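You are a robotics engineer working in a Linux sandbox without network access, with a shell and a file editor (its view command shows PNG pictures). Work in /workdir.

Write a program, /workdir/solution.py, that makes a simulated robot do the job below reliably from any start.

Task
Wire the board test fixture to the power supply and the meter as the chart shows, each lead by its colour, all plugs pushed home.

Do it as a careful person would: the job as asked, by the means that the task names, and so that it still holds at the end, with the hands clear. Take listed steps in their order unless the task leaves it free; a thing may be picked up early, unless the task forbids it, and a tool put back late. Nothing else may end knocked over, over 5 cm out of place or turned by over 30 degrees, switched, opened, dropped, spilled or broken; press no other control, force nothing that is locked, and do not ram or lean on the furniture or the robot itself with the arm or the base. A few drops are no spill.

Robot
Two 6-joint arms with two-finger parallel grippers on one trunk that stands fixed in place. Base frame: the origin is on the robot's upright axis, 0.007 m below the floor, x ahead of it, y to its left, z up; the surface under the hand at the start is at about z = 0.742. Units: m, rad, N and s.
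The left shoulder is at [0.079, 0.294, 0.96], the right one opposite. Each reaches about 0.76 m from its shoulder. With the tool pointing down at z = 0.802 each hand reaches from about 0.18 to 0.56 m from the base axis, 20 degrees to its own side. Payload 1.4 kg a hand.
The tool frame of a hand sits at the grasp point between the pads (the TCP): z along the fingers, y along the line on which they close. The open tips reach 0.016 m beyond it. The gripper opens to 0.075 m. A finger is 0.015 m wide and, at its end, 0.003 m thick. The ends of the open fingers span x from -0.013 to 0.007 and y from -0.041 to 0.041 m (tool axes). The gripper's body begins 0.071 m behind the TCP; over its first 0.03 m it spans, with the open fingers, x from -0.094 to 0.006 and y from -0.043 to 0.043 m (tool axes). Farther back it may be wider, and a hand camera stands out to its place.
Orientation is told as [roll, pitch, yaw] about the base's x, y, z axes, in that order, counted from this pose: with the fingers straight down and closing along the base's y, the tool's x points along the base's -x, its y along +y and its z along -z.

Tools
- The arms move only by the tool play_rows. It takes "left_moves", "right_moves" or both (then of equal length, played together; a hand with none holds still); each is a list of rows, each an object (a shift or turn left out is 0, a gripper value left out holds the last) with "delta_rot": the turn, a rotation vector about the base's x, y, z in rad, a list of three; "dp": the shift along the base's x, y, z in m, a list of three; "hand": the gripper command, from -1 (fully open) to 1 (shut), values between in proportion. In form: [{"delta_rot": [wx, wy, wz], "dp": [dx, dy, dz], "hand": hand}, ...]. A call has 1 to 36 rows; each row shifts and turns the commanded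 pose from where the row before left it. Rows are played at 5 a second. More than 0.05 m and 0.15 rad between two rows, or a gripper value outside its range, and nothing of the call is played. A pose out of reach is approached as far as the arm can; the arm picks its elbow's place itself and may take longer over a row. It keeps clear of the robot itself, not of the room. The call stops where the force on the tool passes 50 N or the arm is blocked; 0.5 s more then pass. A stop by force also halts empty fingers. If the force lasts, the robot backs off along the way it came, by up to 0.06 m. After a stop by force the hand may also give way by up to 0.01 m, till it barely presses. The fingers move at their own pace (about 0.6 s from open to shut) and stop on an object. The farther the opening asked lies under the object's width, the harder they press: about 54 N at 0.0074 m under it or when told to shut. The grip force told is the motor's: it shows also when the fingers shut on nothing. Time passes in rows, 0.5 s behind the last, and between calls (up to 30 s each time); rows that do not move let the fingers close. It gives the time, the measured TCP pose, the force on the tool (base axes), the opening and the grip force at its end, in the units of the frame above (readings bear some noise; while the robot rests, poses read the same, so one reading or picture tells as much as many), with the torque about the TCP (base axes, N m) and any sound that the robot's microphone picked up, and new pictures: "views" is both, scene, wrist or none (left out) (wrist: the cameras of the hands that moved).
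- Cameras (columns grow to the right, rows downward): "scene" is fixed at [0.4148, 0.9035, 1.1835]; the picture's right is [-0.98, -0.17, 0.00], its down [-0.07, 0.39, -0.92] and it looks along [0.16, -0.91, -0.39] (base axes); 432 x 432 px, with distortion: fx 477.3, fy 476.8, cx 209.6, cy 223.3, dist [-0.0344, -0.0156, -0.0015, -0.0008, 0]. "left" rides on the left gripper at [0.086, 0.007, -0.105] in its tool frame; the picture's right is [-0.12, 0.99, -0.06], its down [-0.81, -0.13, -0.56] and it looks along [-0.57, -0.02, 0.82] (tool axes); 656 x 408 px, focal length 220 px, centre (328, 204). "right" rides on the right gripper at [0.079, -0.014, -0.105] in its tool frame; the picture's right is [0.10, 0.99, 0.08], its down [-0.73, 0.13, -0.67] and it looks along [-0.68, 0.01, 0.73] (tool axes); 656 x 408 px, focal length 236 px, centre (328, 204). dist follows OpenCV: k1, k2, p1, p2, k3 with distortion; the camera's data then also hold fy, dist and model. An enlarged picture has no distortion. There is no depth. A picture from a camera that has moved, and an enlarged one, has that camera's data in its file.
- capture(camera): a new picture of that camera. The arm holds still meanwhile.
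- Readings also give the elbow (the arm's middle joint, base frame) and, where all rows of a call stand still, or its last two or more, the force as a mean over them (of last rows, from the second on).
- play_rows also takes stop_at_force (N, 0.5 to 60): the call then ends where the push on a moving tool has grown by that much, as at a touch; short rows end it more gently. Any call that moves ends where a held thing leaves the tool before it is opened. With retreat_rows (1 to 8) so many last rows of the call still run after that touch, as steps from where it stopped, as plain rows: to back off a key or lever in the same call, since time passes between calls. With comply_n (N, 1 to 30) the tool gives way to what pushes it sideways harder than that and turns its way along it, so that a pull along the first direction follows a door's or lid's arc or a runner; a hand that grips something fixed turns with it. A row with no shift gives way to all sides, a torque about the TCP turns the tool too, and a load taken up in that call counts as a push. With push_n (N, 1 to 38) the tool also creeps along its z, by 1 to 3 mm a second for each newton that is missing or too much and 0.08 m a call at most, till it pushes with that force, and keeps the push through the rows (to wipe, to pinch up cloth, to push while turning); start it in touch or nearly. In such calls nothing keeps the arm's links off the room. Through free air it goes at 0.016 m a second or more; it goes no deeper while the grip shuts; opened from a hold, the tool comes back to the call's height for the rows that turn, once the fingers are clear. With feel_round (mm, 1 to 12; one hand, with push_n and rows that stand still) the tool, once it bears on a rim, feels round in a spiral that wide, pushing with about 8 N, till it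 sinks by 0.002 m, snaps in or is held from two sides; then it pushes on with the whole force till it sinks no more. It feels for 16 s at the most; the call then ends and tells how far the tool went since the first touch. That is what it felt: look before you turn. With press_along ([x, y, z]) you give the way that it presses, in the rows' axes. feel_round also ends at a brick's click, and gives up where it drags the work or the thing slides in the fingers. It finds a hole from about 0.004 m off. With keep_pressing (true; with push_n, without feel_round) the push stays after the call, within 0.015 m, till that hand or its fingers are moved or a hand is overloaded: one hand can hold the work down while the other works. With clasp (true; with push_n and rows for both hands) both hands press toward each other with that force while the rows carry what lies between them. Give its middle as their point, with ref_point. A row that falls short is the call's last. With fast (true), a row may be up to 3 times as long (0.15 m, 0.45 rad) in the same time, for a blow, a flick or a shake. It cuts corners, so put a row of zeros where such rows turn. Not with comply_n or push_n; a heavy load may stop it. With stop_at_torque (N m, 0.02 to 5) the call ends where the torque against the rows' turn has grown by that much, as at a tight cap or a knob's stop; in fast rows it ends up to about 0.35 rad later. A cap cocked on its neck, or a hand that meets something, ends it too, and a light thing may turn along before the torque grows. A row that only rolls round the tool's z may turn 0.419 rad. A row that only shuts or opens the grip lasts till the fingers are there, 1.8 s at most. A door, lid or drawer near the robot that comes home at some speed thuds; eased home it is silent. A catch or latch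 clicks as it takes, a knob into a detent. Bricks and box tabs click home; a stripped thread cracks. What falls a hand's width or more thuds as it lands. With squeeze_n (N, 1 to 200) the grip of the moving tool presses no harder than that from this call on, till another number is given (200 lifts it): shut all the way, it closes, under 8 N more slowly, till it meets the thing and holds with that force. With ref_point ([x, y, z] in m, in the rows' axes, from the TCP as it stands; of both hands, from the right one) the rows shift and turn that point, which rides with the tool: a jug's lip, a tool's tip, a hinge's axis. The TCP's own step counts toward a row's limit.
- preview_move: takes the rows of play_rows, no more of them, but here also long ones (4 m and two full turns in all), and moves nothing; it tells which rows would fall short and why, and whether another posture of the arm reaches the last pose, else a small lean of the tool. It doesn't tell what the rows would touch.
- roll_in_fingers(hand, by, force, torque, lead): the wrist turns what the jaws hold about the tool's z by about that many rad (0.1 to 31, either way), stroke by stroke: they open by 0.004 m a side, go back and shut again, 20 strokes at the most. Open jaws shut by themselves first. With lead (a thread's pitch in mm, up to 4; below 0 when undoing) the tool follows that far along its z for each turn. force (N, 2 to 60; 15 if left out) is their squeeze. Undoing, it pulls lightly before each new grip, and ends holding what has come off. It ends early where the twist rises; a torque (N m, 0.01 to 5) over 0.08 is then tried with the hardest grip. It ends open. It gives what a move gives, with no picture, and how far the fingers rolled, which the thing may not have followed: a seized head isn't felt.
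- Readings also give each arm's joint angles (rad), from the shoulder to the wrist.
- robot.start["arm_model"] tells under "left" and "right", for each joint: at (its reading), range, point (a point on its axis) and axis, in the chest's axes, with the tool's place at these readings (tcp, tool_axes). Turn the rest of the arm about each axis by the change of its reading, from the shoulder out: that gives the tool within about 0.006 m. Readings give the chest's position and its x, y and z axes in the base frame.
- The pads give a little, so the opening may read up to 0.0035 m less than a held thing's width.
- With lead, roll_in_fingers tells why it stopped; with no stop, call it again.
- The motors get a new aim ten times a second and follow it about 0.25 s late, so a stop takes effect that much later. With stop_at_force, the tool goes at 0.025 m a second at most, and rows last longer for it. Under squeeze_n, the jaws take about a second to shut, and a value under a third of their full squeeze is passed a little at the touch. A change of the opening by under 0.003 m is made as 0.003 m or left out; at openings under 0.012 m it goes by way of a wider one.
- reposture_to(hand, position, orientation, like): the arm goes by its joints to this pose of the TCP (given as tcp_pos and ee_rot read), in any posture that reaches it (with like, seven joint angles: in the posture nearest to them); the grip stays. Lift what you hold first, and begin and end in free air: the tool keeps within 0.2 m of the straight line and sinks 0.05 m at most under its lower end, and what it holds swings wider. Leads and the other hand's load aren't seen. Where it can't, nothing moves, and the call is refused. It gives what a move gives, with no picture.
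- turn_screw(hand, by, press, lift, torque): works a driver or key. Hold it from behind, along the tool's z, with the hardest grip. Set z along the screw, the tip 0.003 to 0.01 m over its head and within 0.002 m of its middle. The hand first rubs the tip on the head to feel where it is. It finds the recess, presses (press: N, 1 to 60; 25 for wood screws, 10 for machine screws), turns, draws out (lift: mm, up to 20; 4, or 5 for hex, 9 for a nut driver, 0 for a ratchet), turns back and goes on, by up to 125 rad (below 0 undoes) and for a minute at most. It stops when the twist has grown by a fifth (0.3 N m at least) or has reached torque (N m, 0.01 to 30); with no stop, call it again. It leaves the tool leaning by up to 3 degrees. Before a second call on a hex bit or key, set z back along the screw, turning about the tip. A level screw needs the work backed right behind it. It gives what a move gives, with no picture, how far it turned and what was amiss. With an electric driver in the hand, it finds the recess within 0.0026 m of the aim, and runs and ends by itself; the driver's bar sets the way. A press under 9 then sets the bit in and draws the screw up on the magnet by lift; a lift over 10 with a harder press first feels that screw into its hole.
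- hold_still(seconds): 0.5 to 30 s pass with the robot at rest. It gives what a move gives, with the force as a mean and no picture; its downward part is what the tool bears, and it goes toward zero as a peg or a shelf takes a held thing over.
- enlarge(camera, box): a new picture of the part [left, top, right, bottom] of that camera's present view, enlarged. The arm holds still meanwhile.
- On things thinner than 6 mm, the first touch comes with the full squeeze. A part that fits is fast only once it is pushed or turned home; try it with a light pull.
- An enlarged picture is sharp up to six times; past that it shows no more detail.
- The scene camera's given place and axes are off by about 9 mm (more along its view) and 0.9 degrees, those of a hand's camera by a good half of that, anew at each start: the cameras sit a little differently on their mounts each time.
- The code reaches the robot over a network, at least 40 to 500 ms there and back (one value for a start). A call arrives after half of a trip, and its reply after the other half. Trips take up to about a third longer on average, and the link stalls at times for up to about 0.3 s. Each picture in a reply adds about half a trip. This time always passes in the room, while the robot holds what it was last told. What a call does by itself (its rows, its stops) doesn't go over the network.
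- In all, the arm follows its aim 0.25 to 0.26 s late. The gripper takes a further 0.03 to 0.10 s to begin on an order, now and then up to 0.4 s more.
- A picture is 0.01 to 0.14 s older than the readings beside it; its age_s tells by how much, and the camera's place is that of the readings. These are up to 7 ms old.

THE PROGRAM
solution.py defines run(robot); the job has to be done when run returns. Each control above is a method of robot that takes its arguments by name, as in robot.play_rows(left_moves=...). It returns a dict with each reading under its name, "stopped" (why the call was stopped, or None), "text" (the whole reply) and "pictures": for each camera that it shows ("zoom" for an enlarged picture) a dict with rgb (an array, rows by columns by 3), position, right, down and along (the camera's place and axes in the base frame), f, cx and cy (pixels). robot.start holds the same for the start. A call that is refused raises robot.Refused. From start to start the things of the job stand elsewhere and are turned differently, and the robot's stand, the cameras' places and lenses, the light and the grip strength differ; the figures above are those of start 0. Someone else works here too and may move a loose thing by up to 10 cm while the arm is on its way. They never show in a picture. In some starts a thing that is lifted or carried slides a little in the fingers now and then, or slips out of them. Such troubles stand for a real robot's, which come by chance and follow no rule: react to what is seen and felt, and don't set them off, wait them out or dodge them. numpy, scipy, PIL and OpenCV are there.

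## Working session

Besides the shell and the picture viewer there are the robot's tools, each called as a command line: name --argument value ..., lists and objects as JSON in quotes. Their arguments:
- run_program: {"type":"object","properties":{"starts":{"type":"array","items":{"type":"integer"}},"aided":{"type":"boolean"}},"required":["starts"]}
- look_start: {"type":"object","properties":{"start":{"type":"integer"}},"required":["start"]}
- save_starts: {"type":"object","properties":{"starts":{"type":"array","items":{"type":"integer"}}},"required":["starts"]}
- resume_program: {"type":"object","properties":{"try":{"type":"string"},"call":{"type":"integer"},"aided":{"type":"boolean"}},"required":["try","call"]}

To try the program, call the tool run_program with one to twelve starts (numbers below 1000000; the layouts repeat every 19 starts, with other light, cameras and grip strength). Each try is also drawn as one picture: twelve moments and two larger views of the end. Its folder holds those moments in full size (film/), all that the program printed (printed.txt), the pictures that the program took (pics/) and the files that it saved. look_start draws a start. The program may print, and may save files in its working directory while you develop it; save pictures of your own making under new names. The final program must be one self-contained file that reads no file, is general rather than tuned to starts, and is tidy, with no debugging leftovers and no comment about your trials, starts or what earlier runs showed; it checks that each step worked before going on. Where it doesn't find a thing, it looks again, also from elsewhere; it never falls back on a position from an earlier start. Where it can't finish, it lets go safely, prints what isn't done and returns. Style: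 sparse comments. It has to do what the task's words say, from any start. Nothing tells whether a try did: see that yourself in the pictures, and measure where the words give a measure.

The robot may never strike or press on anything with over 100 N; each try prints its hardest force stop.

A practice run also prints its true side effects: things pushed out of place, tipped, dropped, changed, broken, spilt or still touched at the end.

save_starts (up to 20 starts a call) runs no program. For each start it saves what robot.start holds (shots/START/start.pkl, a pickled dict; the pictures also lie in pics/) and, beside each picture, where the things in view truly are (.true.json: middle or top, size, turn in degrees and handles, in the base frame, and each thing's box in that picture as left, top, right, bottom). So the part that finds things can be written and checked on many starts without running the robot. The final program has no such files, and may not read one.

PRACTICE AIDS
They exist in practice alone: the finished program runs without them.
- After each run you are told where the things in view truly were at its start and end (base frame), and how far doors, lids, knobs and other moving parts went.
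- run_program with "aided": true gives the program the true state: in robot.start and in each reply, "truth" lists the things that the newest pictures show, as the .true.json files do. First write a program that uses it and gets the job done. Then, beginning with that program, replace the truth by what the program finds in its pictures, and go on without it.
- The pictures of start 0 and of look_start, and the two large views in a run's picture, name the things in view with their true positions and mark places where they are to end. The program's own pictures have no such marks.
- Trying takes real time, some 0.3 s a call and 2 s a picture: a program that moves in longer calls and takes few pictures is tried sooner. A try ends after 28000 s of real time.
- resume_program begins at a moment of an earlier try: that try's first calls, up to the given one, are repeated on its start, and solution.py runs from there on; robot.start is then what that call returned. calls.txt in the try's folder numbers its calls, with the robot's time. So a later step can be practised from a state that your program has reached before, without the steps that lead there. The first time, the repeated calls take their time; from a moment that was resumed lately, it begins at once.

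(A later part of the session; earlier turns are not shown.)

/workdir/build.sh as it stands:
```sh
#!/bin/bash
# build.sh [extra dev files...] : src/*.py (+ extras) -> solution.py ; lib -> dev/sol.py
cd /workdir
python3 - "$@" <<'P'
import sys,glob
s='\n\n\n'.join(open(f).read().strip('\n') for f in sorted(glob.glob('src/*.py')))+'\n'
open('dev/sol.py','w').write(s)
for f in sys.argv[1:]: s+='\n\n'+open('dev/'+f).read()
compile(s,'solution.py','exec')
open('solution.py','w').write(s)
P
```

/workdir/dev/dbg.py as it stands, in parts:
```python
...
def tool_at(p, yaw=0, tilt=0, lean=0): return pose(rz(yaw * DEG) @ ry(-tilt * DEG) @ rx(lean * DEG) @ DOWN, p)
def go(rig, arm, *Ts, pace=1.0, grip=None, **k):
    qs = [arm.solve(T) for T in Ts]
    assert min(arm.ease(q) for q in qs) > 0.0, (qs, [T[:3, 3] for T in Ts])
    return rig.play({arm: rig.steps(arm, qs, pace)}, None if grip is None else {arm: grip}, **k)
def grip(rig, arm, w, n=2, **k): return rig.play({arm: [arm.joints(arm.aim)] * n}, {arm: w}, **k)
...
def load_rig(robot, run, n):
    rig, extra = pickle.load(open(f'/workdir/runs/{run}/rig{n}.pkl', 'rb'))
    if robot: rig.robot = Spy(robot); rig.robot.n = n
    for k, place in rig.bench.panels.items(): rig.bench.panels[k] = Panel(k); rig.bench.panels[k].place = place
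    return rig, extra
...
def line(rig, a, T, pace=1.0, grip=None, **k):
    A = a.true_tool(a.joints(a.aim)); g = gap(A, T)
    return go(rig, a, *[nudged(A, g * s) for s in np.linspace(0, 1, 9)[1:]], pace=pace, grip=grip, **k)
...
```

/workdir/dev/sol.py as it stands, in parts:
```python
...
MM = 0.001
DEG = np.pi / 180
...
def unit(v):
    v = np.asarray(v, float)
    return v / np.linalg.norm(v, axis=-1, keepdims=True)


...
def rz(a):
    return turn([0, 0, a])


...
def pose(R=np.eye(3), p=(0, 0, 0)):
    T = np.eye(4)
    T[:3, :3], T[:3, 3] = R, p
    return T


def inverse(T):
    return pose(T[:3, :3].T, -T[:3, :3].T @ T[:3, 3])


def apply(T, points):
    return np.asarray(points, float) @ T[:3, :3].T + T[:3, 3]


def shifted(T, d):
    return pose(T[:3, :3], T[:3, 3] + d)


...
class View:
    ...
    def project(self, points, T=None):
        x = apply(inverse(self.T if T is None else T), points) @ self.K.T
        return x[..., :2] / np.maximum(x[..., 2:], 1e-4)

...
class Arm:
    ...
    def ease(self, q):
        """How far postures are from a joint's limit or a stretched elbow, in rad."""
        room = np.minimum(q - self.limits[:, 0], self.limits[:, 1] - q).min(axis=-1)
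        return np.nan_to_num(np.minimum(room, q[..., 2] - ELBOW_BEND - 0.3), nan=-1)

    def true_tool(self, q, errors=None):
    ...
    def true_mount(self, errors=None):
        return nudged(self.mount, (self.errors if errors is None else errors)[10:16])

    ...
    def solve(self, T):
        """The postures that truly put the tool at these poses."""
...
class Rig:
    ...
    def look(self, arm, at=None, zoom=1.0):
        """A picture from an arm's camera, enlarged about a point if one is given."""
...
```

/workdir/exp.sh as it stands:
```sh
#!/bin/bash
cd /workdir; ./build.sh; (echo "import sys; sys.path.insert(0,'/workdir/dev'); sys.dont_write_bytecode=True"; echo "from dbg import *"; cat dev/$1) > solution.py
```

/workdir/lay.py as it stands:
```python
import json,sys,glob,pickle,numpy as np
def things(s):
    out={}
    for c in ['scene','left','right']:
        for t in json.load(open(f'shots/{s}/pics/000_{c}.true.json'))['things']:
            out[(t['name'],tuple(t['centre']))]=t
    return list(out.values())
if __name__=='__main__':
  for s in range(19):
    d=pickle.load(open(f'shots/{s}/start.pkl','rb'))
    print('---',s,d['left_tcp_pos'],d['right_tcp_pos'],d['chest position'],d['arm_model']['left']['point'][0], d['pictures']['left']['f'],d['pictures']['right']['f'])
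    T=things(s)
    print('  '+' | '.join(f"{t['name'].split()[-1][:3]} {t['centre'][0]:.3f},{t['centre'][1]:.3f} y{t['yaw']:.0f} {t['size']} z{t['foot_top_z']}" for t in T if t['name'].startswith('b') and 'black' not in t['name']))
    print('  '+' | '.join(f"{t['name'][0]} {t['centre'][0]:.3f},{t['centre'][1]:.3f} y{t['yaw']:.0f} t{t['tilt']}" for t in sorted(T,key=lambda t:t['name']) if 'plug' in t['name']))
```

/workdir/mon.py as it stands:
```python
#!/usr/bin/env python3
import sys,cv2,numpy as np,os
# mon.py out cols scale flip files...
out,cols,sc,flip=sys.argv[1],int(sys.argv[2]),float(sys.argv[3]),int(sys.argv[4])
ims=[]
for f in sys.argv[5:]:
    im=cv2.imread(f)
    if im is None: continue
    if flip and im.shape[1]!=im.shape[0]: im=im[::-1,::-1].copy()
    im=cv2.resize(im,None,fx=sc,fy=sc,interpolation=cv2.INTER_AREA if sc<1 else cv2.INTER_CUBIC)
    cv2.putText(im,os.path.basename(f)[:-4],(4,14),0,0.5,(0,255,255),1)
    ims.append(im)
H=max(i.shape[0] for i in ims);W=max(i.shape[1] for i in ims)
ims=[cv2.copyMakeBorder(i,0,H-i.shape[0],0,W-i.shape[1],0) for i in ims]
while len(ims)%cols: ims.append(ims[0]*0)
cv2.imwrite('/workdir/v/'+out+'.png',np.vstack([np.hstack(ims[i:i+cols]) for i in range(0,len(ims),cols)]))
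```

resume_program --try "010_start10" --call 98 --aided true

```text
start 10: the program ran to its end; ended at 175 s after 40 calls; force stops 0; side effects: tr yellow lead a is still touched; picture: runs/013_start10/film.png
truly, at the start (base frame, m): red test lead middle [0.335, 0.491, 0.726]; red plug middle [0.215, 0.41, 0.731], turned 125.0 degrees; black test lead middle [0.442, 0.354, 0.728]; black plug middle [0.354, 0.314, 0.731], turned 79.0 degrees; black plug middle [0.284, 0.366, 0.731], turned 97.0 degrees; white test lead middle [0.431, -0.331, 0.728]; white plug middle [0.304, -0.31, 0.73], turned 77.0 degrees; white plug middle [0.315, -0.269, 0.729], turned 70.0 degrees; yellow test lead middle [0.424, -0.383, 0.729]; yellow plug middle [0.292, -0.4, 0.731], turned 87.0 degrees; yellow plug middle [0.294, -0.356, 0.731], turned 87.0 degrees; bench power supply middle [0.316, 0.198, 0.753], turned -91.0 degrees; bench meter middle [0.291, -0.16, 0.749], turned -86.0 degrees; board test fixture middle [0.333, 0.011, 0.744], turned -95.0 degrees; wiring chart middle [0.644, -0.043, 0.855], turned -88.0 degrees
truly, at the end (base frame, m): black plug middle [0.354, 0.314, 0.731], turned 79.0 degrees; black plug middle [0.284, 0.366, 0.731], turned 97.0 degrees; white test lead middle [0.433, -0.32, 0.729]; white plug middle [0.303, -0.308, 0.731], turned 85.0 degrees; yellow test lead middle [0.33, -0.187, 0.762]; yellow plug middle [0.234, -0.143, 0.781], turned -170.0 degrees; yellow plug middle [0.304, -0.361, 0.731], turned -34.0 degrees; bench meter middle [0.287, -0.16, 0.749], turned -84.0 degrees; board test fixture middle [0.333, 0.011, 0.744], turned -95.0 degrees; bench power supply middle [0.316, 0.198, 0.753], turned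 -91.0 degrees; wiring chart middle [0.644, -0.043, 0.855], turned -88.0 degrees
[ 0.4 -1.5  1.2]
[-0.9 -0.7  0.9]
0 [ 1.6 -0.2 -0.8] [-0.55  0.03  1.02 -0.06  0.    0.  ] [-0.2 -0.2 -0.1]
2 [ 2.1 -1.1 -1.2] [-1.55 -0.44  5.24 -0.04 -0.07 -0.01] [-0.3 -0.4  0.1]
4 [ 2.1 -1.2 -1.4] [-0.75 -0.25  5.06  0.   -0.02 -0.01] [-0.3 -0.3 -0.2]
6 [ 2.  -1.4 -1.8] [-0.53 -0.98  8.77  0.05 -0.06  0.05] [-0.4 -0.3 -0.1]
8 [ 0.5 -1.8 -4.4] [0.13 0.89 5.32 0.13 0.08 0.  ] [-0.4 -0.3  0. ]
10 [ 0.5 -1.8 -8.5] [-0.68  1.05  5.93  0.22 -0.01  0.01] [-0.5 -0.4  0.2]
12 [  0.8  -2.3 -11. ] [-1.22  0.47 11.43  0.1  -0.03  0.  ] [-0.6 -0.4  0.2]
14 [  0.4  -1.8 -12.3] [-0.93 -1.37 15.05  0.17  0.03  0.01] [-0.6 -0.4  0.2]
16 [  0.9  -2.4 -14.8] [-0.76 -0.76 16.85  0.14  0.04  0.04] [-0.7 -0.3  0. ]
   # 113 ['heard: snap']
18 [  0.2  -1.9 -16.8] [-0.65 -1.78 18.87  0.11 -0.13  0.04] [-0.7 -0.2  0.1]
20 [  0.5  -2.9 -17.5] [-2.84 -2.19 26.65 -0.01 -0.19  0.05] [-0.7 -0.2 -0. ]
22 [ -0.9  -3.  -18.9] [-2.32 -3.14 27.65  0.03 -0.21  0.09] [-0.9  0.1 -0.1]
24 [ -1.3  -3.  -19.4] [-2.43 -3.5  29.76  0.11 -0.18  0.11] [-0.9  0.2  0. ]
  n 119 plug [0.239, -0.14, 0.781] in tool [-5.8 -0.4 15.2] yaw -170.0 tilt 0 tool tilt 52.1 w 0.0099 F [-2.43 -3.5  29.76] 57.1
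10 [  0.1  -1.4 -16.2] [-0.41 -4.02 15.68  0.01 -0.14  0.08] [-0.2 -0.2  0. ]
0 [ -0.7   0.7 -15. ] [ 1.03 -2.24 -0.19  0.05 -0.05  0.03] [0.4 0.1 0.2]
  n 124 plug [0.239, -0.14, 0.781] in tool [-0.5  0.7 15.6] yaw -170.0 tilt 1 tool tilt 53.4 w 0.0099 F [ 1.03 -2.24 -0.19] 57.4
0 [ -0.7   0.6 -15. ] [ 1.09 -1.06 -2.28  0.02 -0.01  0.  ] [0.3 0.1 0.2]
-2 [ -0.8   0.8 -14.9] [-0.05 -0.47 -2.84 -0.07  0.    0.04] [0.4 0.1 0.2]
-4 [ -0.9   0.9 -14.7] [ 1.59 -0.94 -4.8  -0.09  0.05 -0.02] [0.4 0.1 0.2]
-6 [ -0.9   0.8 -14.6] [ 0.33 -0.33 -5.52 -0.14  0.    0.01] [0.4 0.1 0.1]
-8 [ -1.7   1.3 -14.2] [ 0.28 -0.61 -8.48 -0.07 -0.07 -0.02] [0.5 0.3 0.3]
-10 [ -0.7   1.4 -12.8] [ 1.17 -1.07 -8.56 -0.15  0.02 -0.02] [ 0.5  0.4 -0.1]
-12 [ 0.5  3.5 -8.9] [ 1.61 -1.18 -9.1  -0.14  0.06  0.01] [ 1.1  0.2 -0.2]
-14 [-1.   3.6 -5.8] [  1.42  -0.43 -10.6   -0.2    0.05  -0.01] [ 1.4  0.7 -0.2]
-16 [-8.4  7.5  2.5] [  0.02  -0.16 -10.67  -0.2    0.22   0.02] [ 2.8  2.8 -0.5]
[-10.   -9.9  -6.6]
   # 136 ['the right tool went since the first touch: [-0.0003, 0.0026, -0.0019]']
175.0 [ -4.5  -0.5 -16.3] [-1.12 -1.45  9.02] [ 6.   0.7 -0.1]
  n 138 plug [0.234, -0.143, 0.781] in tool [-2.2  2.  16. ] yaw -170.0 tilt 2 tool tilt 59.1 w 0.0099 F [-1.12 -1.45  9.02] 56.8
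```

```bash
cd /workdir && head -22 runs/013_start10/printed.txt; ./mon.py a 3 0.66 1 $(ls runs/013_start10/pics/*zoom.png | tail -9)
```

```text
[ 0.4 -1.5  1.2]
[-0.9 -0.7  0.9]
0 [ 1.6 -0.2 -0.8] [-0.55  0.03  1.02 -0.06  0.    0.  ] [-0.2 -0.2 -0.1]
2 [ 2.1 -1.1 -1.2] [-1.55 -0.44  5.24 -0.04 -0.07 -0.01] [-0.3 -0.4  0.1]
4 [ 2.1 -1.2 -1.4] [-0.75 -0.25  5.06  0.   -0.02 -0.01] [-0.3 -0.3 -0.2]
6 [ 2.  -1.4 -1.8] [-0.53 -0.98  8.77  0.05 -0.06  0.05] [-0.4 -0.3 -0.1]
8 [ 0.5 -1.8 -4.4] [0.13 0.89 5.32 0.13 0.08 0.  ] [-0.4 -0.3  0. ]
10 [ 0.5 -1.8 -8.5] [-0.68  1.05  5.93  0.22 -0.01  0.01] [-0.5 -0.4  0.2]
12 [  0.8  -2.3 -11. ] [-1.22  0.47 11.43  0.1  -0.03  0.  ] [-0.6 -0.4  0.2]
14 [  0.4  -1.8 -12.3] [-0.93 -1.37 15.05  0.17  0.03  0.01] [-0.6 -0.4  0.2]
16 [  0.9  -2.4 -14.8] [-0.76 -0.76 16.85  0.14  0.04  0.04] [-0.7 -0.3  0. ]
   # 113 ['heard: snap']
18 [  0.2  -1.9 -16.8] [-0.65 -1.78 18.87  0.11 -0.13  0.04] [-0.7 -0.2  0.1]
20 [  0.5  -2.9 -17.5] [-2.84 -2.19 26.65 -0.01 -0.19  0.05] [-0.7 -0.2 -0. ]
22 [ -0.9  -3.  -18.9] [-2.32 -3.14 27.65  0.03 -0.21  0.09] [-0.9  0.1 -0.1]
24 [ -1.3  -3.  -19.4] [-2.43 -3.5  29.76  0.11 -0.18  0.11] [-0.9  0.2  0. ]
  n 119 plug [0.239, -0.14, 0.781] in tool [-5.8 -0.4 15.2] yaw -170.0 tilt 0 tool tilt 52.1 w 0.0099 F [-2.43 -3.5  29.76] 57.1
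10 [  0.1  -1.4 -16.2] [-0.41 -4.02 15.68  0.01 -0.14  0.08] [-0.2 -0.2  0. ]
0 [ -0.7   0.7 -15. ] [ 1.03 -2.24 -0.19  0.05 -0.05  0.03] [0.4 0.1 0.2]
  n 124 plug [0.239, -0.14, 0.781] in tool [-0.5  0.7 15.6] yaw -170.0 tilt 1 tool tilt 53.4 w 0.0099 F [ 1.03 -2.24 -0.19] 57.4
0 [ -0.7   0.6 -15. ] [ 1.09 -1.06 -2.28  0.02 -0.01  0.  ] [0.3 0.1 0.2]
-2 [ -0.8   0.8 -14.9] [-0.05 -0.47 -2.84 -0.07  0.    0.04] [0.4 0.1 0.2]
```

View /workdir/v/a.png

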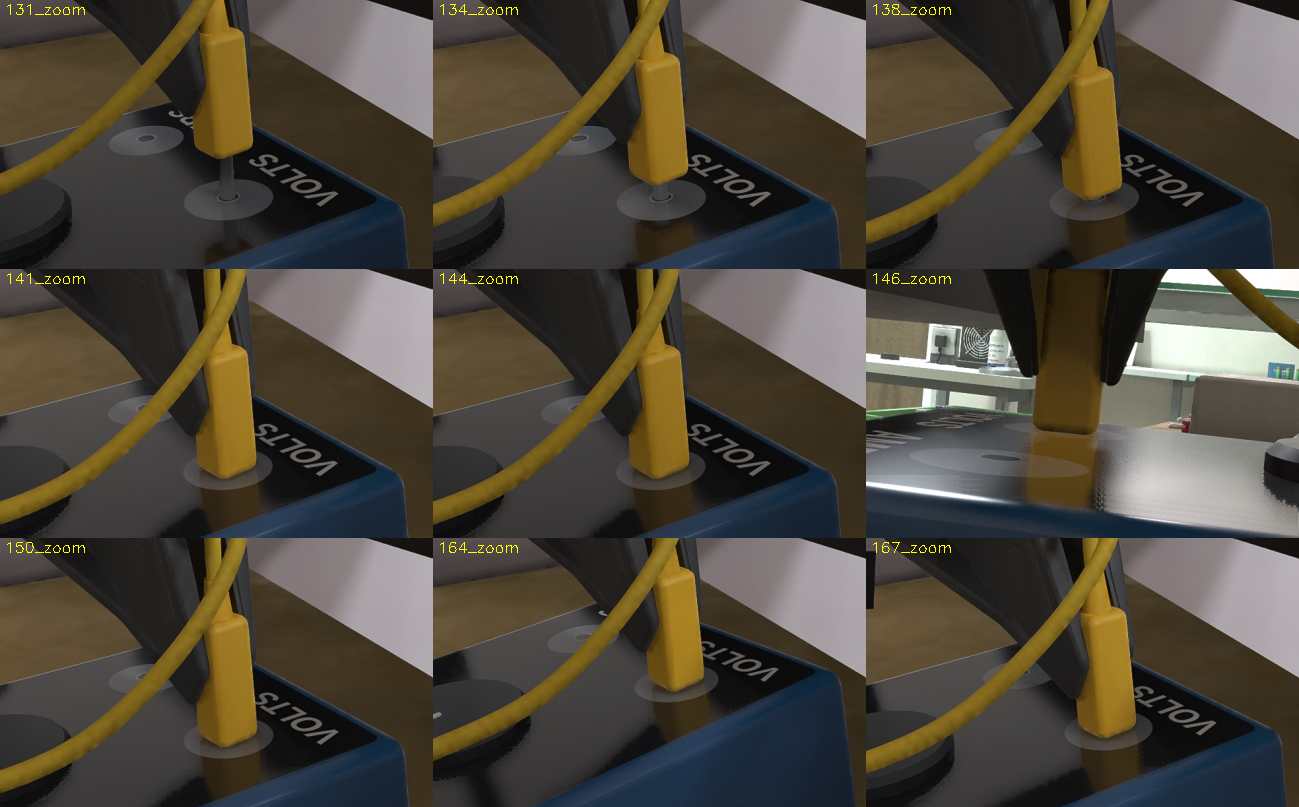

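```bash
cd /workdir && cat >> dev/dbg.py <<'E'
def cam_pose(a, eye, at, ref=(1, 0, 0)):
    z = unit(np.subtract(at, eye)); best = None
    x0 = unit(np.cross(z, [0.3, 0.5, 0.1]))
    Ts = np.array([pose(np.c_[x0, np.cross(z, x0), z] @ rz(r * DEG), eye) @ inverse(a.true_mount()) for r in range(0, 360, 10)])
    e = a.ease(a.solve(Ts))
    return Ts[np.argmax(np.minimum(e, 0.2) + Ts[:, 2, 3])]
def strip(v):
    import copy; v = copy.copy(v); v.side = v.arm.side; v.tool = v.arm.true_tool(v.q); v.arm = None; v.grey = None; return v
E
cat > dev/e6.py <<'E'
def run(robot):
    rig,T0=load_rig(robot,'008_start10',43)
    L,R=rig.arms; b=rig.bench; log=[]
    go(rig,R,tool_at([0.36,-0.12,0.88],0,0))
    go(rig,L,tool_at([0.36,0.12,1.0],-60,40),tool_at([0.36,0.06,1.04],-90,65))
    for w in (0.011,0.075):
        grip(rig,R,w)
        for yaw in (0,90,-80,135):
            go(rig,R,tool_at([0.36,-0.12,0.88],yaw,0))
            v=rig.look(L,apply(R.tool,[0,0,-.09]),1.6); log.append((strip(v),R.tool,R.opening,R.q))
            if w<.02: v=rig.look(L,apply(R.tool,[-.01,0,-.015]),5); log.append((strip(v),R.tool,R.opening,R.q))
    go(rig,R,tool_at([0.36,-0.22,0.98],90,85)); 
    for w in (0.075,0.011):
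        grip(rig,R,w); v=rig.look(L,apply(R.tool,[0,0,-.05]),3); log.append((strip(v),R.tool,R.opening,R.q))
    go(rig,R,tool_at([0.40,-0.3,0.88],0,0)); v=rig.look(L); log.append((strip(v),R.tool,R.opening,R.q))
    pickle.dump(log,open('hand.pkl','wb')); log=[]
    go(rig,L,tool_at([0.3,0.3,0.98],0,0)); grip(rig,R,0.075)
    c=np.array([0.315,-0.29,b.z])
    for p,yaw,tilt in (([.40,-.29,.765],0,0),([.39,-.31,.765],0,20),([.33,-.29,.77],0,25),([.315,-.27,.77],90,25),([.315,-.33,.78],-90,20),([.27,-.29,.77],0,0)):
        line(rig,R,shifted(R.tool,[0,0,.06])); line(rig,R,tool_at(np.add(p,[0,0,.06]),yaw,tilt)); line(rig,R,tool_at(p,yaw,tilt))
        log.append(strip(rig.look(R,c,2)))
        for c2 in ([.311,-.31,b.z+.004],[.322,-.269,b.z+.004],[.301,-.356,b.z+.005]): log.append(strip(rig.look(R,c2,4)))
    pickle.dump(log,open('plugs.pkl','wb'))
E
./exp.sh e6.py
```

```text
(no output)
```

resume_program --try "008_start10" --call 43 --aided true

```text
start 10: the program crashed; ended at 108 s after 24 calls; force stops 0; side effects: none; picture: runs/014_start10/film.png
truly, at the start (base frame, m): red test lead middle [0.335, 0.491, 0.726]; red plug middle [0.215, 0.41, 0.731], turned 125.0 degrees; black test lead middle [0.442, 0.354, 0.728]; black plug middle [0.354, 0.314, 0.731], turned 79.0 degrees; black plug middle [0.284, 0.366, 0.731], turned 97.0 degrees; white test lead middle [0.431, -0.331, 0.728]; white plug middle [0.304, -0.31, 0.73], turned 77.0 degrees; white plug middle [0.315, -0.269, 0.729], turned 70.0 degrees; yellow test lead middle [0.424, -0.383, 0.729]; yellow plug middle [0.292, -0.4, 0.731], turned 87.0 degrees; yellow plug middle [0.294, -0.356, 0.731], turned 87.0 degrees; bench power supply middle [0.316, 0.198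, 0.753], turned -91.0 degrees; bench meter middle [0.291, -0.16, 0.749], turned -86.0 degrees; board test fixture middle [0.333, 0.011, 0.744], turned -95.0 degrees; wiring chart middle [0.644, -0.043, 0.855], turned -88.0 degrees
truly, at the end (base frame, m): red test lead middle [0.335, 0.491, 0.726]; red plug middle [0.215, 0.41, 0.731], turned 125.0 degrees; red plug middle [0.212, 0.493, 0.731], turned 129.0 degrees; black test lead middle [0.442, 0.354, 0.728]; black plug middle [0.354, 0.314, 0.731], turned 79.0 degrees; black plug middle [0.284, 0.366, 0.731], turned 97.0 degrees; white test lead middle [0.431, -0.331, 0.728]; white plug middle [0.304, -0.31, 0.73], turned 77.0 degrees; white plug middle [0.315, -0.269, 0.729], turned 70.0 degrees; yellow test lead middle [0.424, -0.383, 0.729]; yellow plug middle [0.292, -0.4, 0.731], turned 87.0 degrees; yellow plug middle [0.294, -0.356, 0.731], turned 87.0 degrees; bench meter middle [0.291, -0.16, 0.749], turned -86.0 degrees; board test fixture middle [0.333, 0.011, 0.744], turned -95.0 degrees; wiring chart middle [0.644, -0.043, 0.855], turned -88.0 degrees; bench power supply middle [0.316, 0.198, 0.753], turned -91.0 degrees
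Traceback (most recent call last):
  File "solution.py", line 14, in run
    go(rig,R,tool_at([0.36,-0.22,0.98],90,85));
    ~~^^^^^^^^^^^^^^^^^^^^^^^^^^^^^^^^^^^^^^^^
  File "/workdir/dev/dbg.py", line 19, in go
    assert min(arm.ease(q) for q in qs) > 0.0, (qs, [T[:3, 3] for T in Ts])
           ^^^^^^^^^^^^^^^^^^^^^^^^^^^^^^^^^^
AssertionError: ([array([-0.2695,  0.5779,  1.7472,  2.1308,  0.297 , -2.7706])], [array([ 0.36, -0.22,  0.98])])
```

```bash
cd /workdir && ./mon.py a 3 0.8 1 $(ls runs/014_start10/pics/*.png | tail -39 | head -15)
```

```text
(no output)
```

View /workdir/v/a.png

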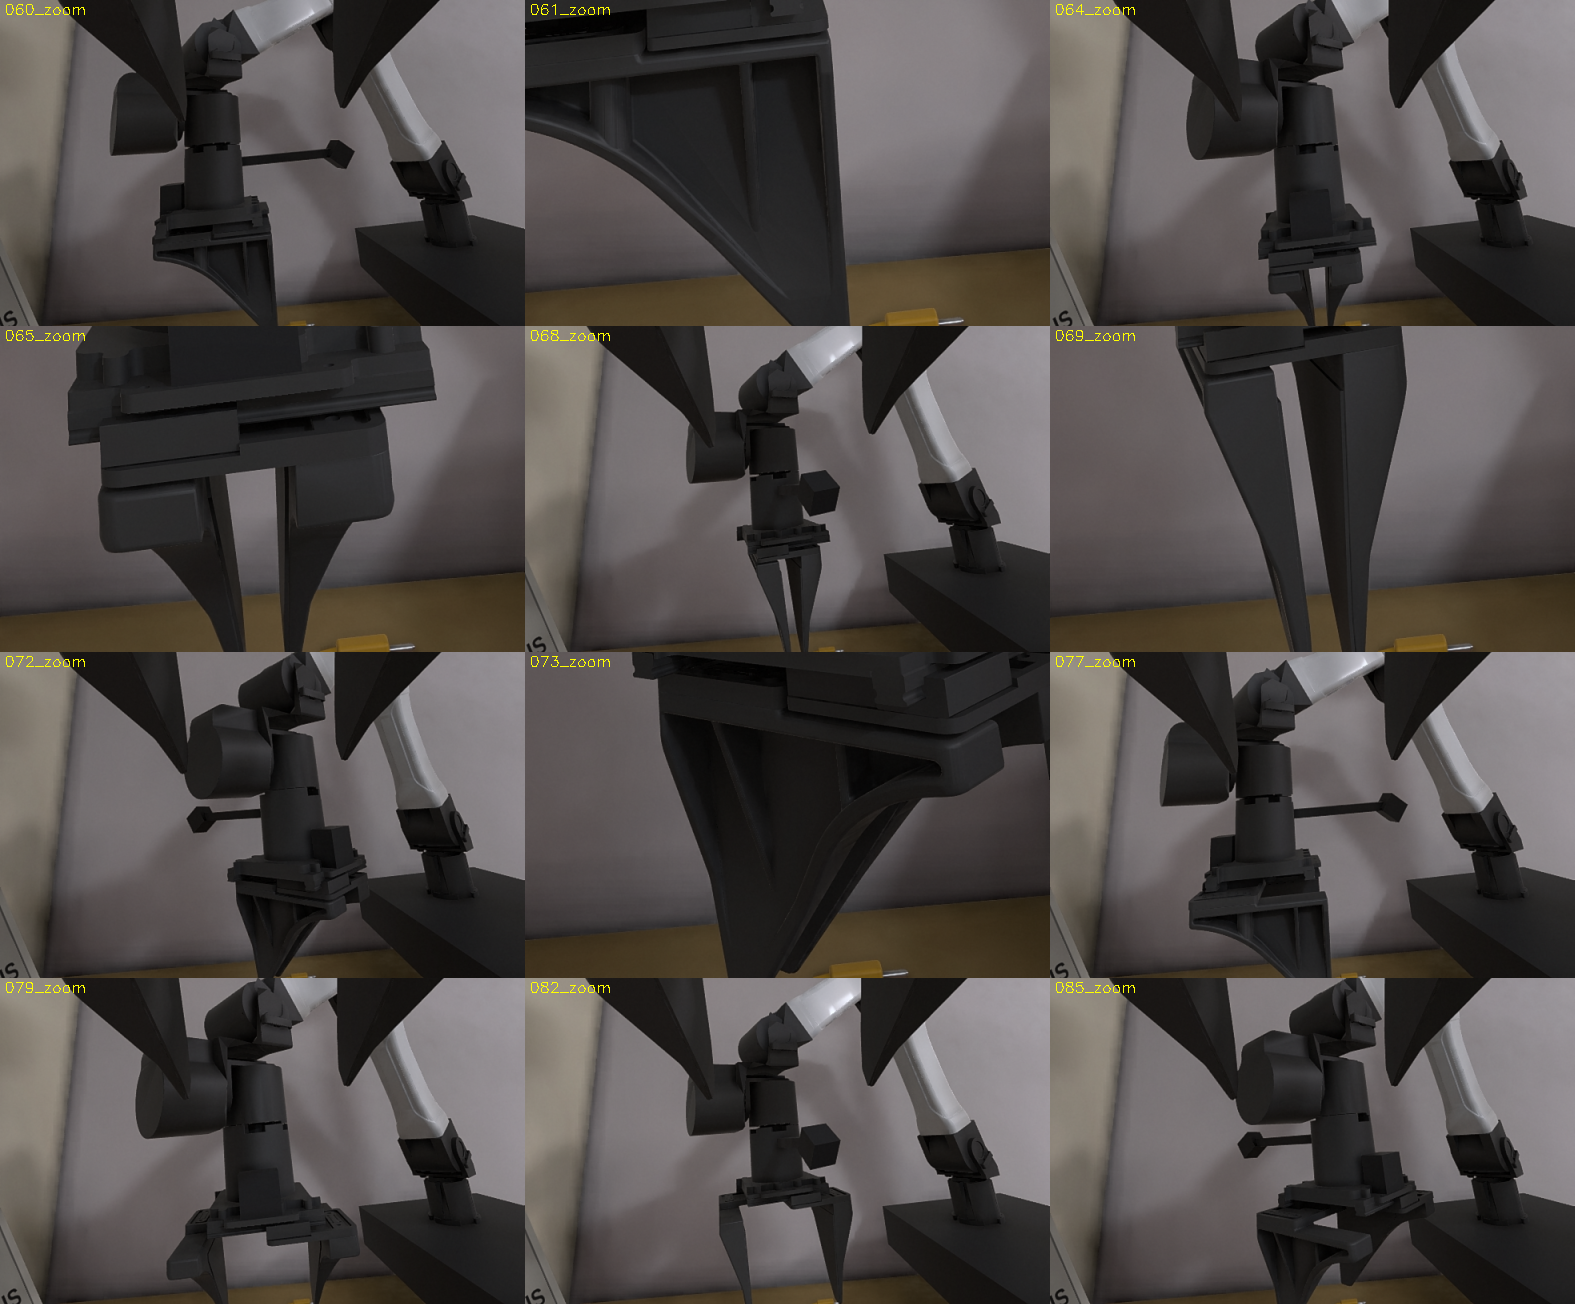

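```bash
cd /workdir && sed -i 's/tool_at(\[0.36,0.06,1.04\],-90,65)/tool_at([0.36,0.06,1.0],-90,60)/; s/tool_at(\[0.36,-0.22,0.98\],90,85)/tool_at([0.36,-0.12,0.92],80,70)/' dev/e6.py && ./exp.sh e6.py
```

```text
(no output)
```

resume_program --try "008_start10" --call 43 --aided true

```text
start 10: the program ran to its end; ended at 156 s after 75 calls; force stops 0; side effects: none; picture: runs/015_start10/film.png
truly, at the start (base frame, m): red test lead middle [0.335, 0.491, 0.726]; red plug middle [0.215, 0.41, 0.731], turned 125.0 degrees; black test lead middle [0.442, 0.354, 0.728]; black plug middle [0.354, 0.314, 0.731], turned 79.0 degrees; black plug middle [0.284, 0.366, 0.731], turned 97.0 degrees; white test lead middle [0.431, -0.331, 0.728]; white plug middle [0.304, -0.31, 0.73], turned 77.0 degrees; white plug middle [0.315, -0.269, 0.729], turned 70.0 degrees; yellow test lead middle [0.424, -0.383, 0.729]; yellow plug middle [0.292, -0.4, 0.731], turned 87.0 degrees; yellow plug middle [0.294, -0.356, 0.731], turned 87.0 degrees; bench power supply middle [0.316, 0.198, 0.753], turned -91.0 degrees; bench meter middle [0.291, -0.16, 0.749], turned -86.0 degrees; board test fixture middle [0.333, 0.011, 0.744], turned -95.0 degrees; wiring chart middle [0.644, -0.043, 0.855], turned -88.0 degrees
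truly, at the end (base frame, m): red test lead middle [0.335, 0.491, 0.726]; red plug middle [0.215, 0.41, 0.731], turned 125.0 degrees; red plug middle [0.212, 0.493, 0.731], turned 129.0 degrees; black test lead middle [0.442, 0.354, 0.728]; black plug middle [0.354, 0.314, 0.731], turned 79.0 degrees; black plug middle [0.284, 0.366, 0.731], turned 97.0 degrees; white test lead middle [0.431, -0.331, 0.728]; white plug middle [0.304, -0.31, 0.73], turned 77.0 degrees; white plug middle [0.315, -0.269, 0.729], turned 70.0 degrees; yellow test lead middle [0.424, -0.383, 0.729]; yellow plug middle [0.292, -0.4, 0.731], turned 87.0 degrees; yellow plug middle [0.294, -0.356, 0.731], turned 87.0 degrees; bench meter middle [0.291, -0.16, 0.749], turned -86.0 degrees; bench power supply middle [0.316, 0.198, 0.753], turned -91.0 degrees; board test fixture middle [0.333, 0.011, 0.744], turned -95.0 degrees; wiring chart middle [0.644, -0.043, 0.855], turned -88.0 degrees
```

```bash
cd /workdir && cat > dev/t8.py <<'E'
from dbg import *
log=pickle.load(open('/workdir/runs/015_start10/hand.pkl','rb'))
def ortho(i,ax,off,x0,x1,z0,z1,s,step):
    v,T,w,q=log[i]
    u,z=np.meshgrid(np.arange(x0,x1,1/s),np.arange(z0,z1,1/s))
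    P=np.dstack([u,u*0+off,z] if ax=='x' else [u*0+off,u,z] if ax=='y' else [z,u,u*0+off])*MM
    uv=v.project(apply(T,P)).astype(np.float32)
    im=cv2.remap(v.rgb,uv[...,0],uv[...,1],cv2.INTER_CUBIC); im=(255*(im/255)**0.5).astype(np.uint8)[...,::-1].copy(); g=im.copy()
    for a in range(x0,x1,step): cv2.line(g,(int((a-x0)*s),0),(int((a-x0)*s),9999),(0,255,255),1); cv2.putText(im,str(a),(int((a-x0)*s)+1,10),0,.33,(0,0,255),1)
    for a in range(z0,z1,step): cv2.line(g,(0,int((a-z0)*s)),(9999,int((a-z0)*s)),(0,255,255),1); cv2.putText(im,str(a),(0,int((a-z0)*s)-1),0,.33,(0,0,255),1)
    print(i,w); return cv2.addWeighted(im,.8,g,.2,0)
r1=np.hstack([ortho(1,'x',8,-100,20,-80,30,5,10),ortho(5,'y',5,-50,50,-80,30,5,10),ortho(12,'z',-65,-80,80,-110,40,550/150,10)[:550]])
r2=np.hstack([ortho(0,'x',0,-160,140,-300,20,2,20),ortho(9,'y',-44,-140,100,-300,20,2,20),ortho(10,'y',0,-100,100,-300,20,2,20)])
W=max(r1.shape[1],r2.shape[1]); cv2.imwrite('/workdir/v/a.png',np.vstack([np.pad(r,((0,0),(0,W-r.shape[1]),(0,0))) for r in (r1,r2)]))
E
cd dev && python3 t8.py; cd ..; ./mon.py b 4 0.62 1 $(ls runs/015_start10/pics/*.png | tail -24)
```

```text
1 0.0109
5 0.0109
12 0.0749
0 0.0109
9 0.0749
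10 0.0749
```

View /workdir/v/a.png

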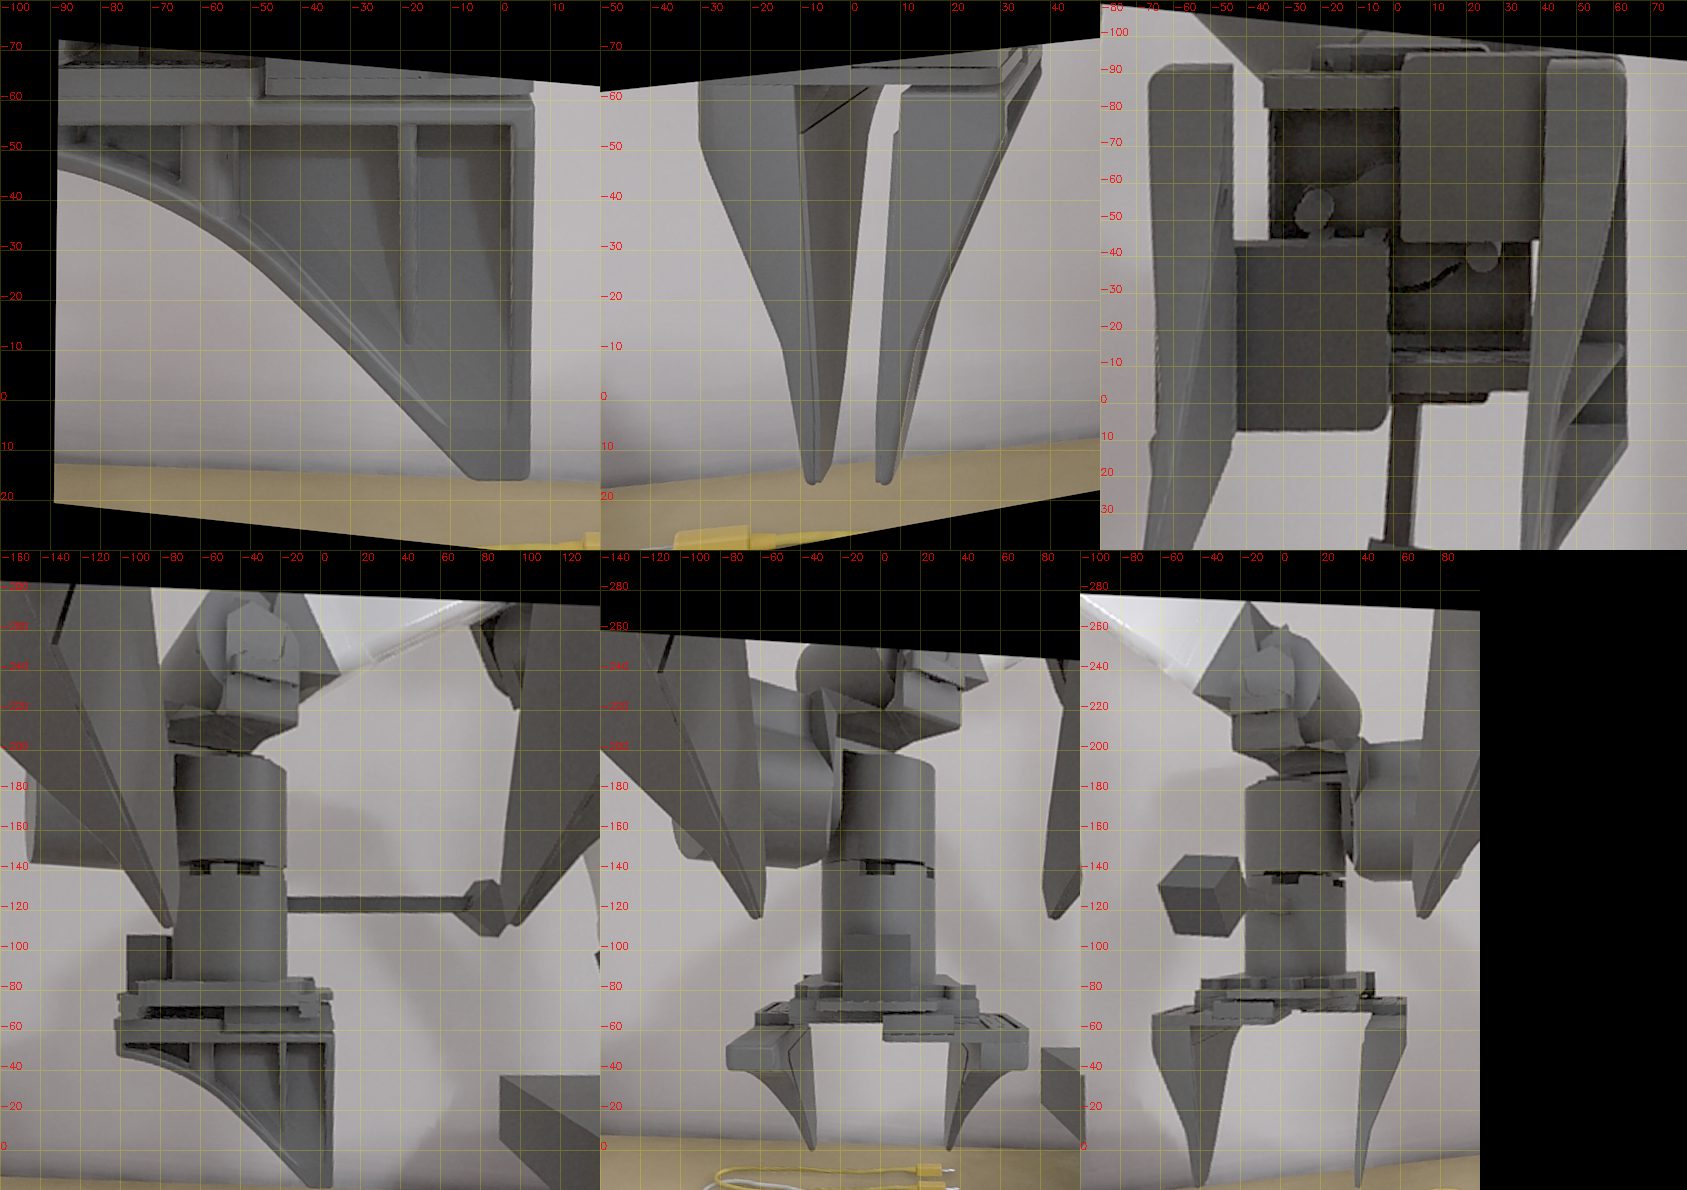

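View /workdir/v/b.png

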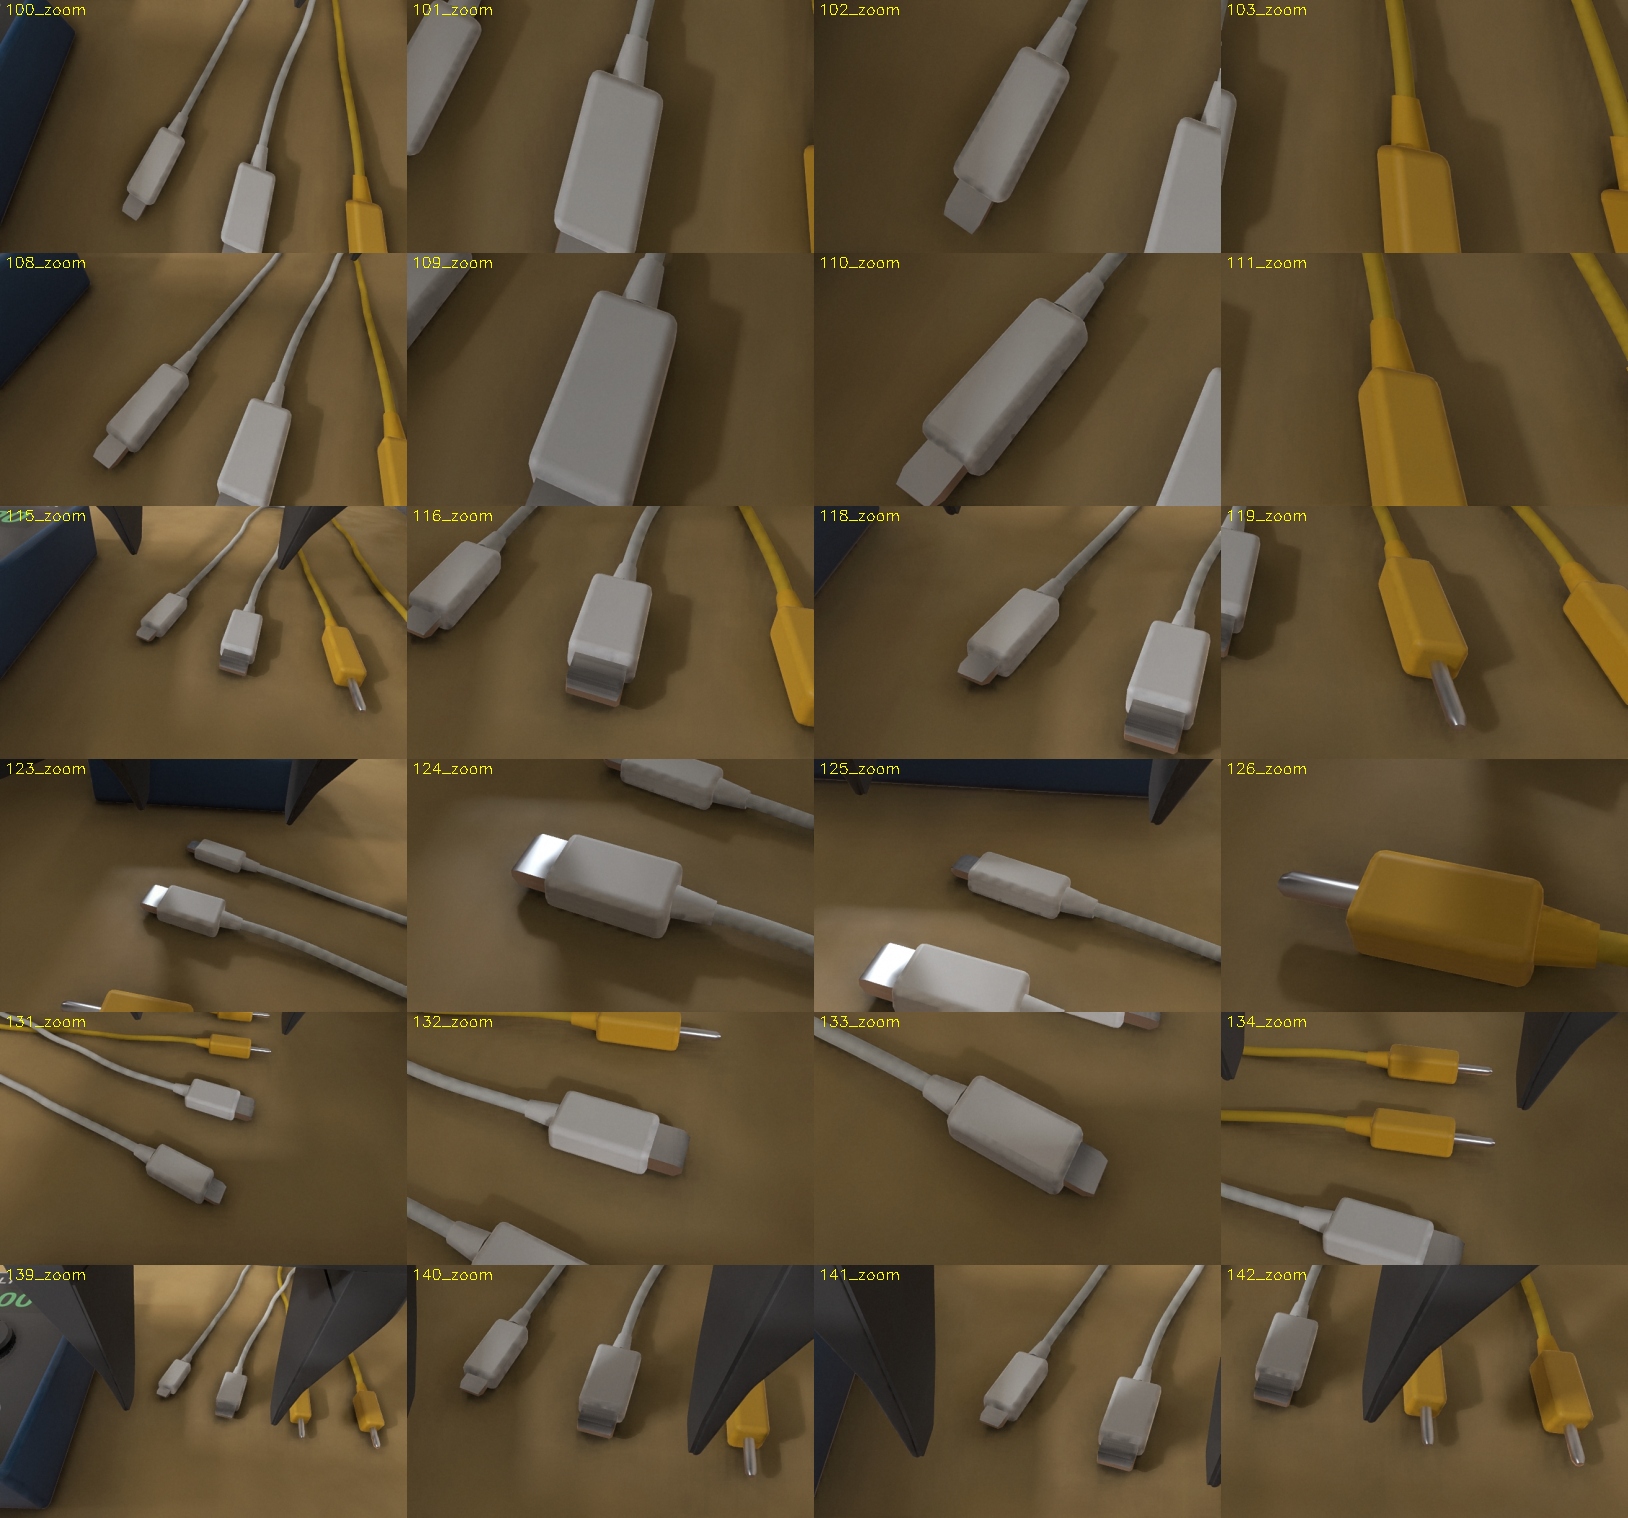

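```bash
cd /workdir && cat > dev/e7.py <<'E'
def run(robot):
    rig,T0=load_rig(robot,'008_start10',43)
    L,R=rig.arms; b=rig.bench; log=[]
    c=np.array([.63,-.04,.86])
    for p,yaw,tilt in (([.42,-.2,.98],20,25),([.45,-.04,.98],0,28),([.40,.06,.95],-10,35),([.42,-.05,1.05],0,15)):
        go(rig,R,tool_at(p,yaw,tilt)); log.append(strip(rig.look(R))); log.append(strip(rig.look(R,c,1.7)))
    go(rig,R,tool_at([.40,-.04,1.08],0,55)); log.append(strip(rig.look(R))); log.append(strip(rig.look(R,c,2)))
    go(rig,R,tool_at([.35,-.25,.98],-80,10)); log.append(strip(rig.look(R)))
    go(rig,R,tool_at([.35,-.35,.9],-80,10)); log.append(strip(rig.look(R)))
    go(rig,R,tool_at([.3,-.36,.96],0,0)); log.append(strip(rig.look(R)))
    go(rig,L,tool_at([.35,.25,.98],80,10)); log.append(strip(rig.look(L)))
    go(rig,L,tool_at([.35,.38,.9],80,10)); log.append(strip(rig.look(L)))
    go(rig,L,tool_at([.35,.45,.96],0,0)); log.append(strip(rig.look(L)))
    go(rig,L,tool_at([.35,.1,.96],-140,40)); log.append(strip(rig.look(L)))
    go(rig,L,tool_at([.42,.0,.88],-140,40)); log.append(strip(rig.look(L)))
    pickle.dump(log,open('room.pkl','wb'))
E
./exp.sh e7.py; python3 - <<'E'
import lay
for s in range(19):
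    T=lay.things(s); c=[t for t in T if 'chart' in t['name']][0]; f=[t for t in T if 'fixture' in t['name']][0]
    print(s,c['centre'],c['size'],c['yaw'],f['size'][0], round(c['size'][0]/f['size'][0],3),[ (t['name'],t['centre']) for t in T if not any(k in t['name'] for k in('plug','lead','bench','chart','fixture'))])
E
```

```text
Traceback (most recent call last):
  File "<stdin>", line 3, in <module>
IndexError: list index out of range
```

resume_program --try "008_start10" --call 43

```text
start 10: the program crashed; ended at 69 s after 9 calls; force stops 0; side effects: none; picture: runs/016_start10/film.png
truly, at the start (base frame, m): red test lead middle [0.335, 0.491, 0.726]; red plug middle [0.215, 0.41, 0.731], turned 125.0 degrees; black test lead middle [0.442, 0.354, 0.728]; black plug middle [0.354, 0.314, 0.731], turned 79.0 degrees; black plug middle [0.284, 0.366, 0.731], turned 97.0 degrees; white test lead middle [0.431, -0.331, 0.728]; white plug middle [0.304, -0.31, 0.73], turned 77.0 degrees; white plug middle [0.315, -0.269, 0.729], turned 70.0 degrees; yellow test lead middle [0.424, -0.383, 0.729]; yellow plug middle [0.292, -0.4, 0.731], turned 87.0 degrees; yellow plug middle [0.294, -0.356, 0.731], turned 87.0 degrees; bench power supply middle [0.316, 0.198, 0.753], turned -91.0 degrees; bench meter middle [0.291, -0.16, 0.749], turned -86.0 degrees; board test fixture middle [0.333, 0.011, 0.744], turned -95.0 degrees; wiring chart middle [0.644, -0.043, 0.855], turned -88.0 degrees
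truly, at the end (base frame, m): red test lead middle [0.335, 0.491, 0.726]; red plug middle [0.215, 0.41, 0.731], turned 125.0 degrees; red plug middle [0.212, 0.493, 0.731], turned 129.0 degrees; black test lead middle [0.442, 0.354, 0.728]; black plug middle [0.354, 0.314, 0.731], turned 79.0 degrees; black plug middle [0.284, 0.366, 0.731], turned 97.0 degrees; white test lead middle [0.431, -0.331, 0.728]; yellow test lead middle [0.424, -0.383, 0.729]; board test fixture middle [0.333, 0.011, 0.744], turned -95.0 degrees; bench power supply middle [0.316, 0.198, 0.753], turned -91.0 degrees; wiring chart middle [0.644, -0.043, 0.855], turned -88.0 degrees; bench meter middle [0.291, -0.16, 0.749], turned -86.0 degrees
Traceback (most recent call last):
  File "solution.py", line 8, in run
    go(rig,R,tool_at(p,yaw,tilt)); log.append(strip(rig.look(R))); log.append(strip(rig.look(R,c,1.7)))
    ~~^^^^^^^^^^^^^^^^^^^^^^^^^^^
  File "/workdir/dev/dbg.py", line 19, in go
    assert min(arm.ease(q) for q in qs) > 0.0, (qs, [T[:3, 3] for T in Ts])
           ^^^^^^^^^^^^^^^^^^^^^^^^^^^^^^^^^^
AssertionError: ([array([nan, nan, nan, nan, nan, nan])], [array([ 0.42, -0.05,  1.05])])
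```

```bash
cd /workdir && ./mon.py a 4 0.6 1 $(ls runs/016_start10/pics/*.png | tail -18 | sed -n '3,4p;9,18p')
```

```text
(no output)
```

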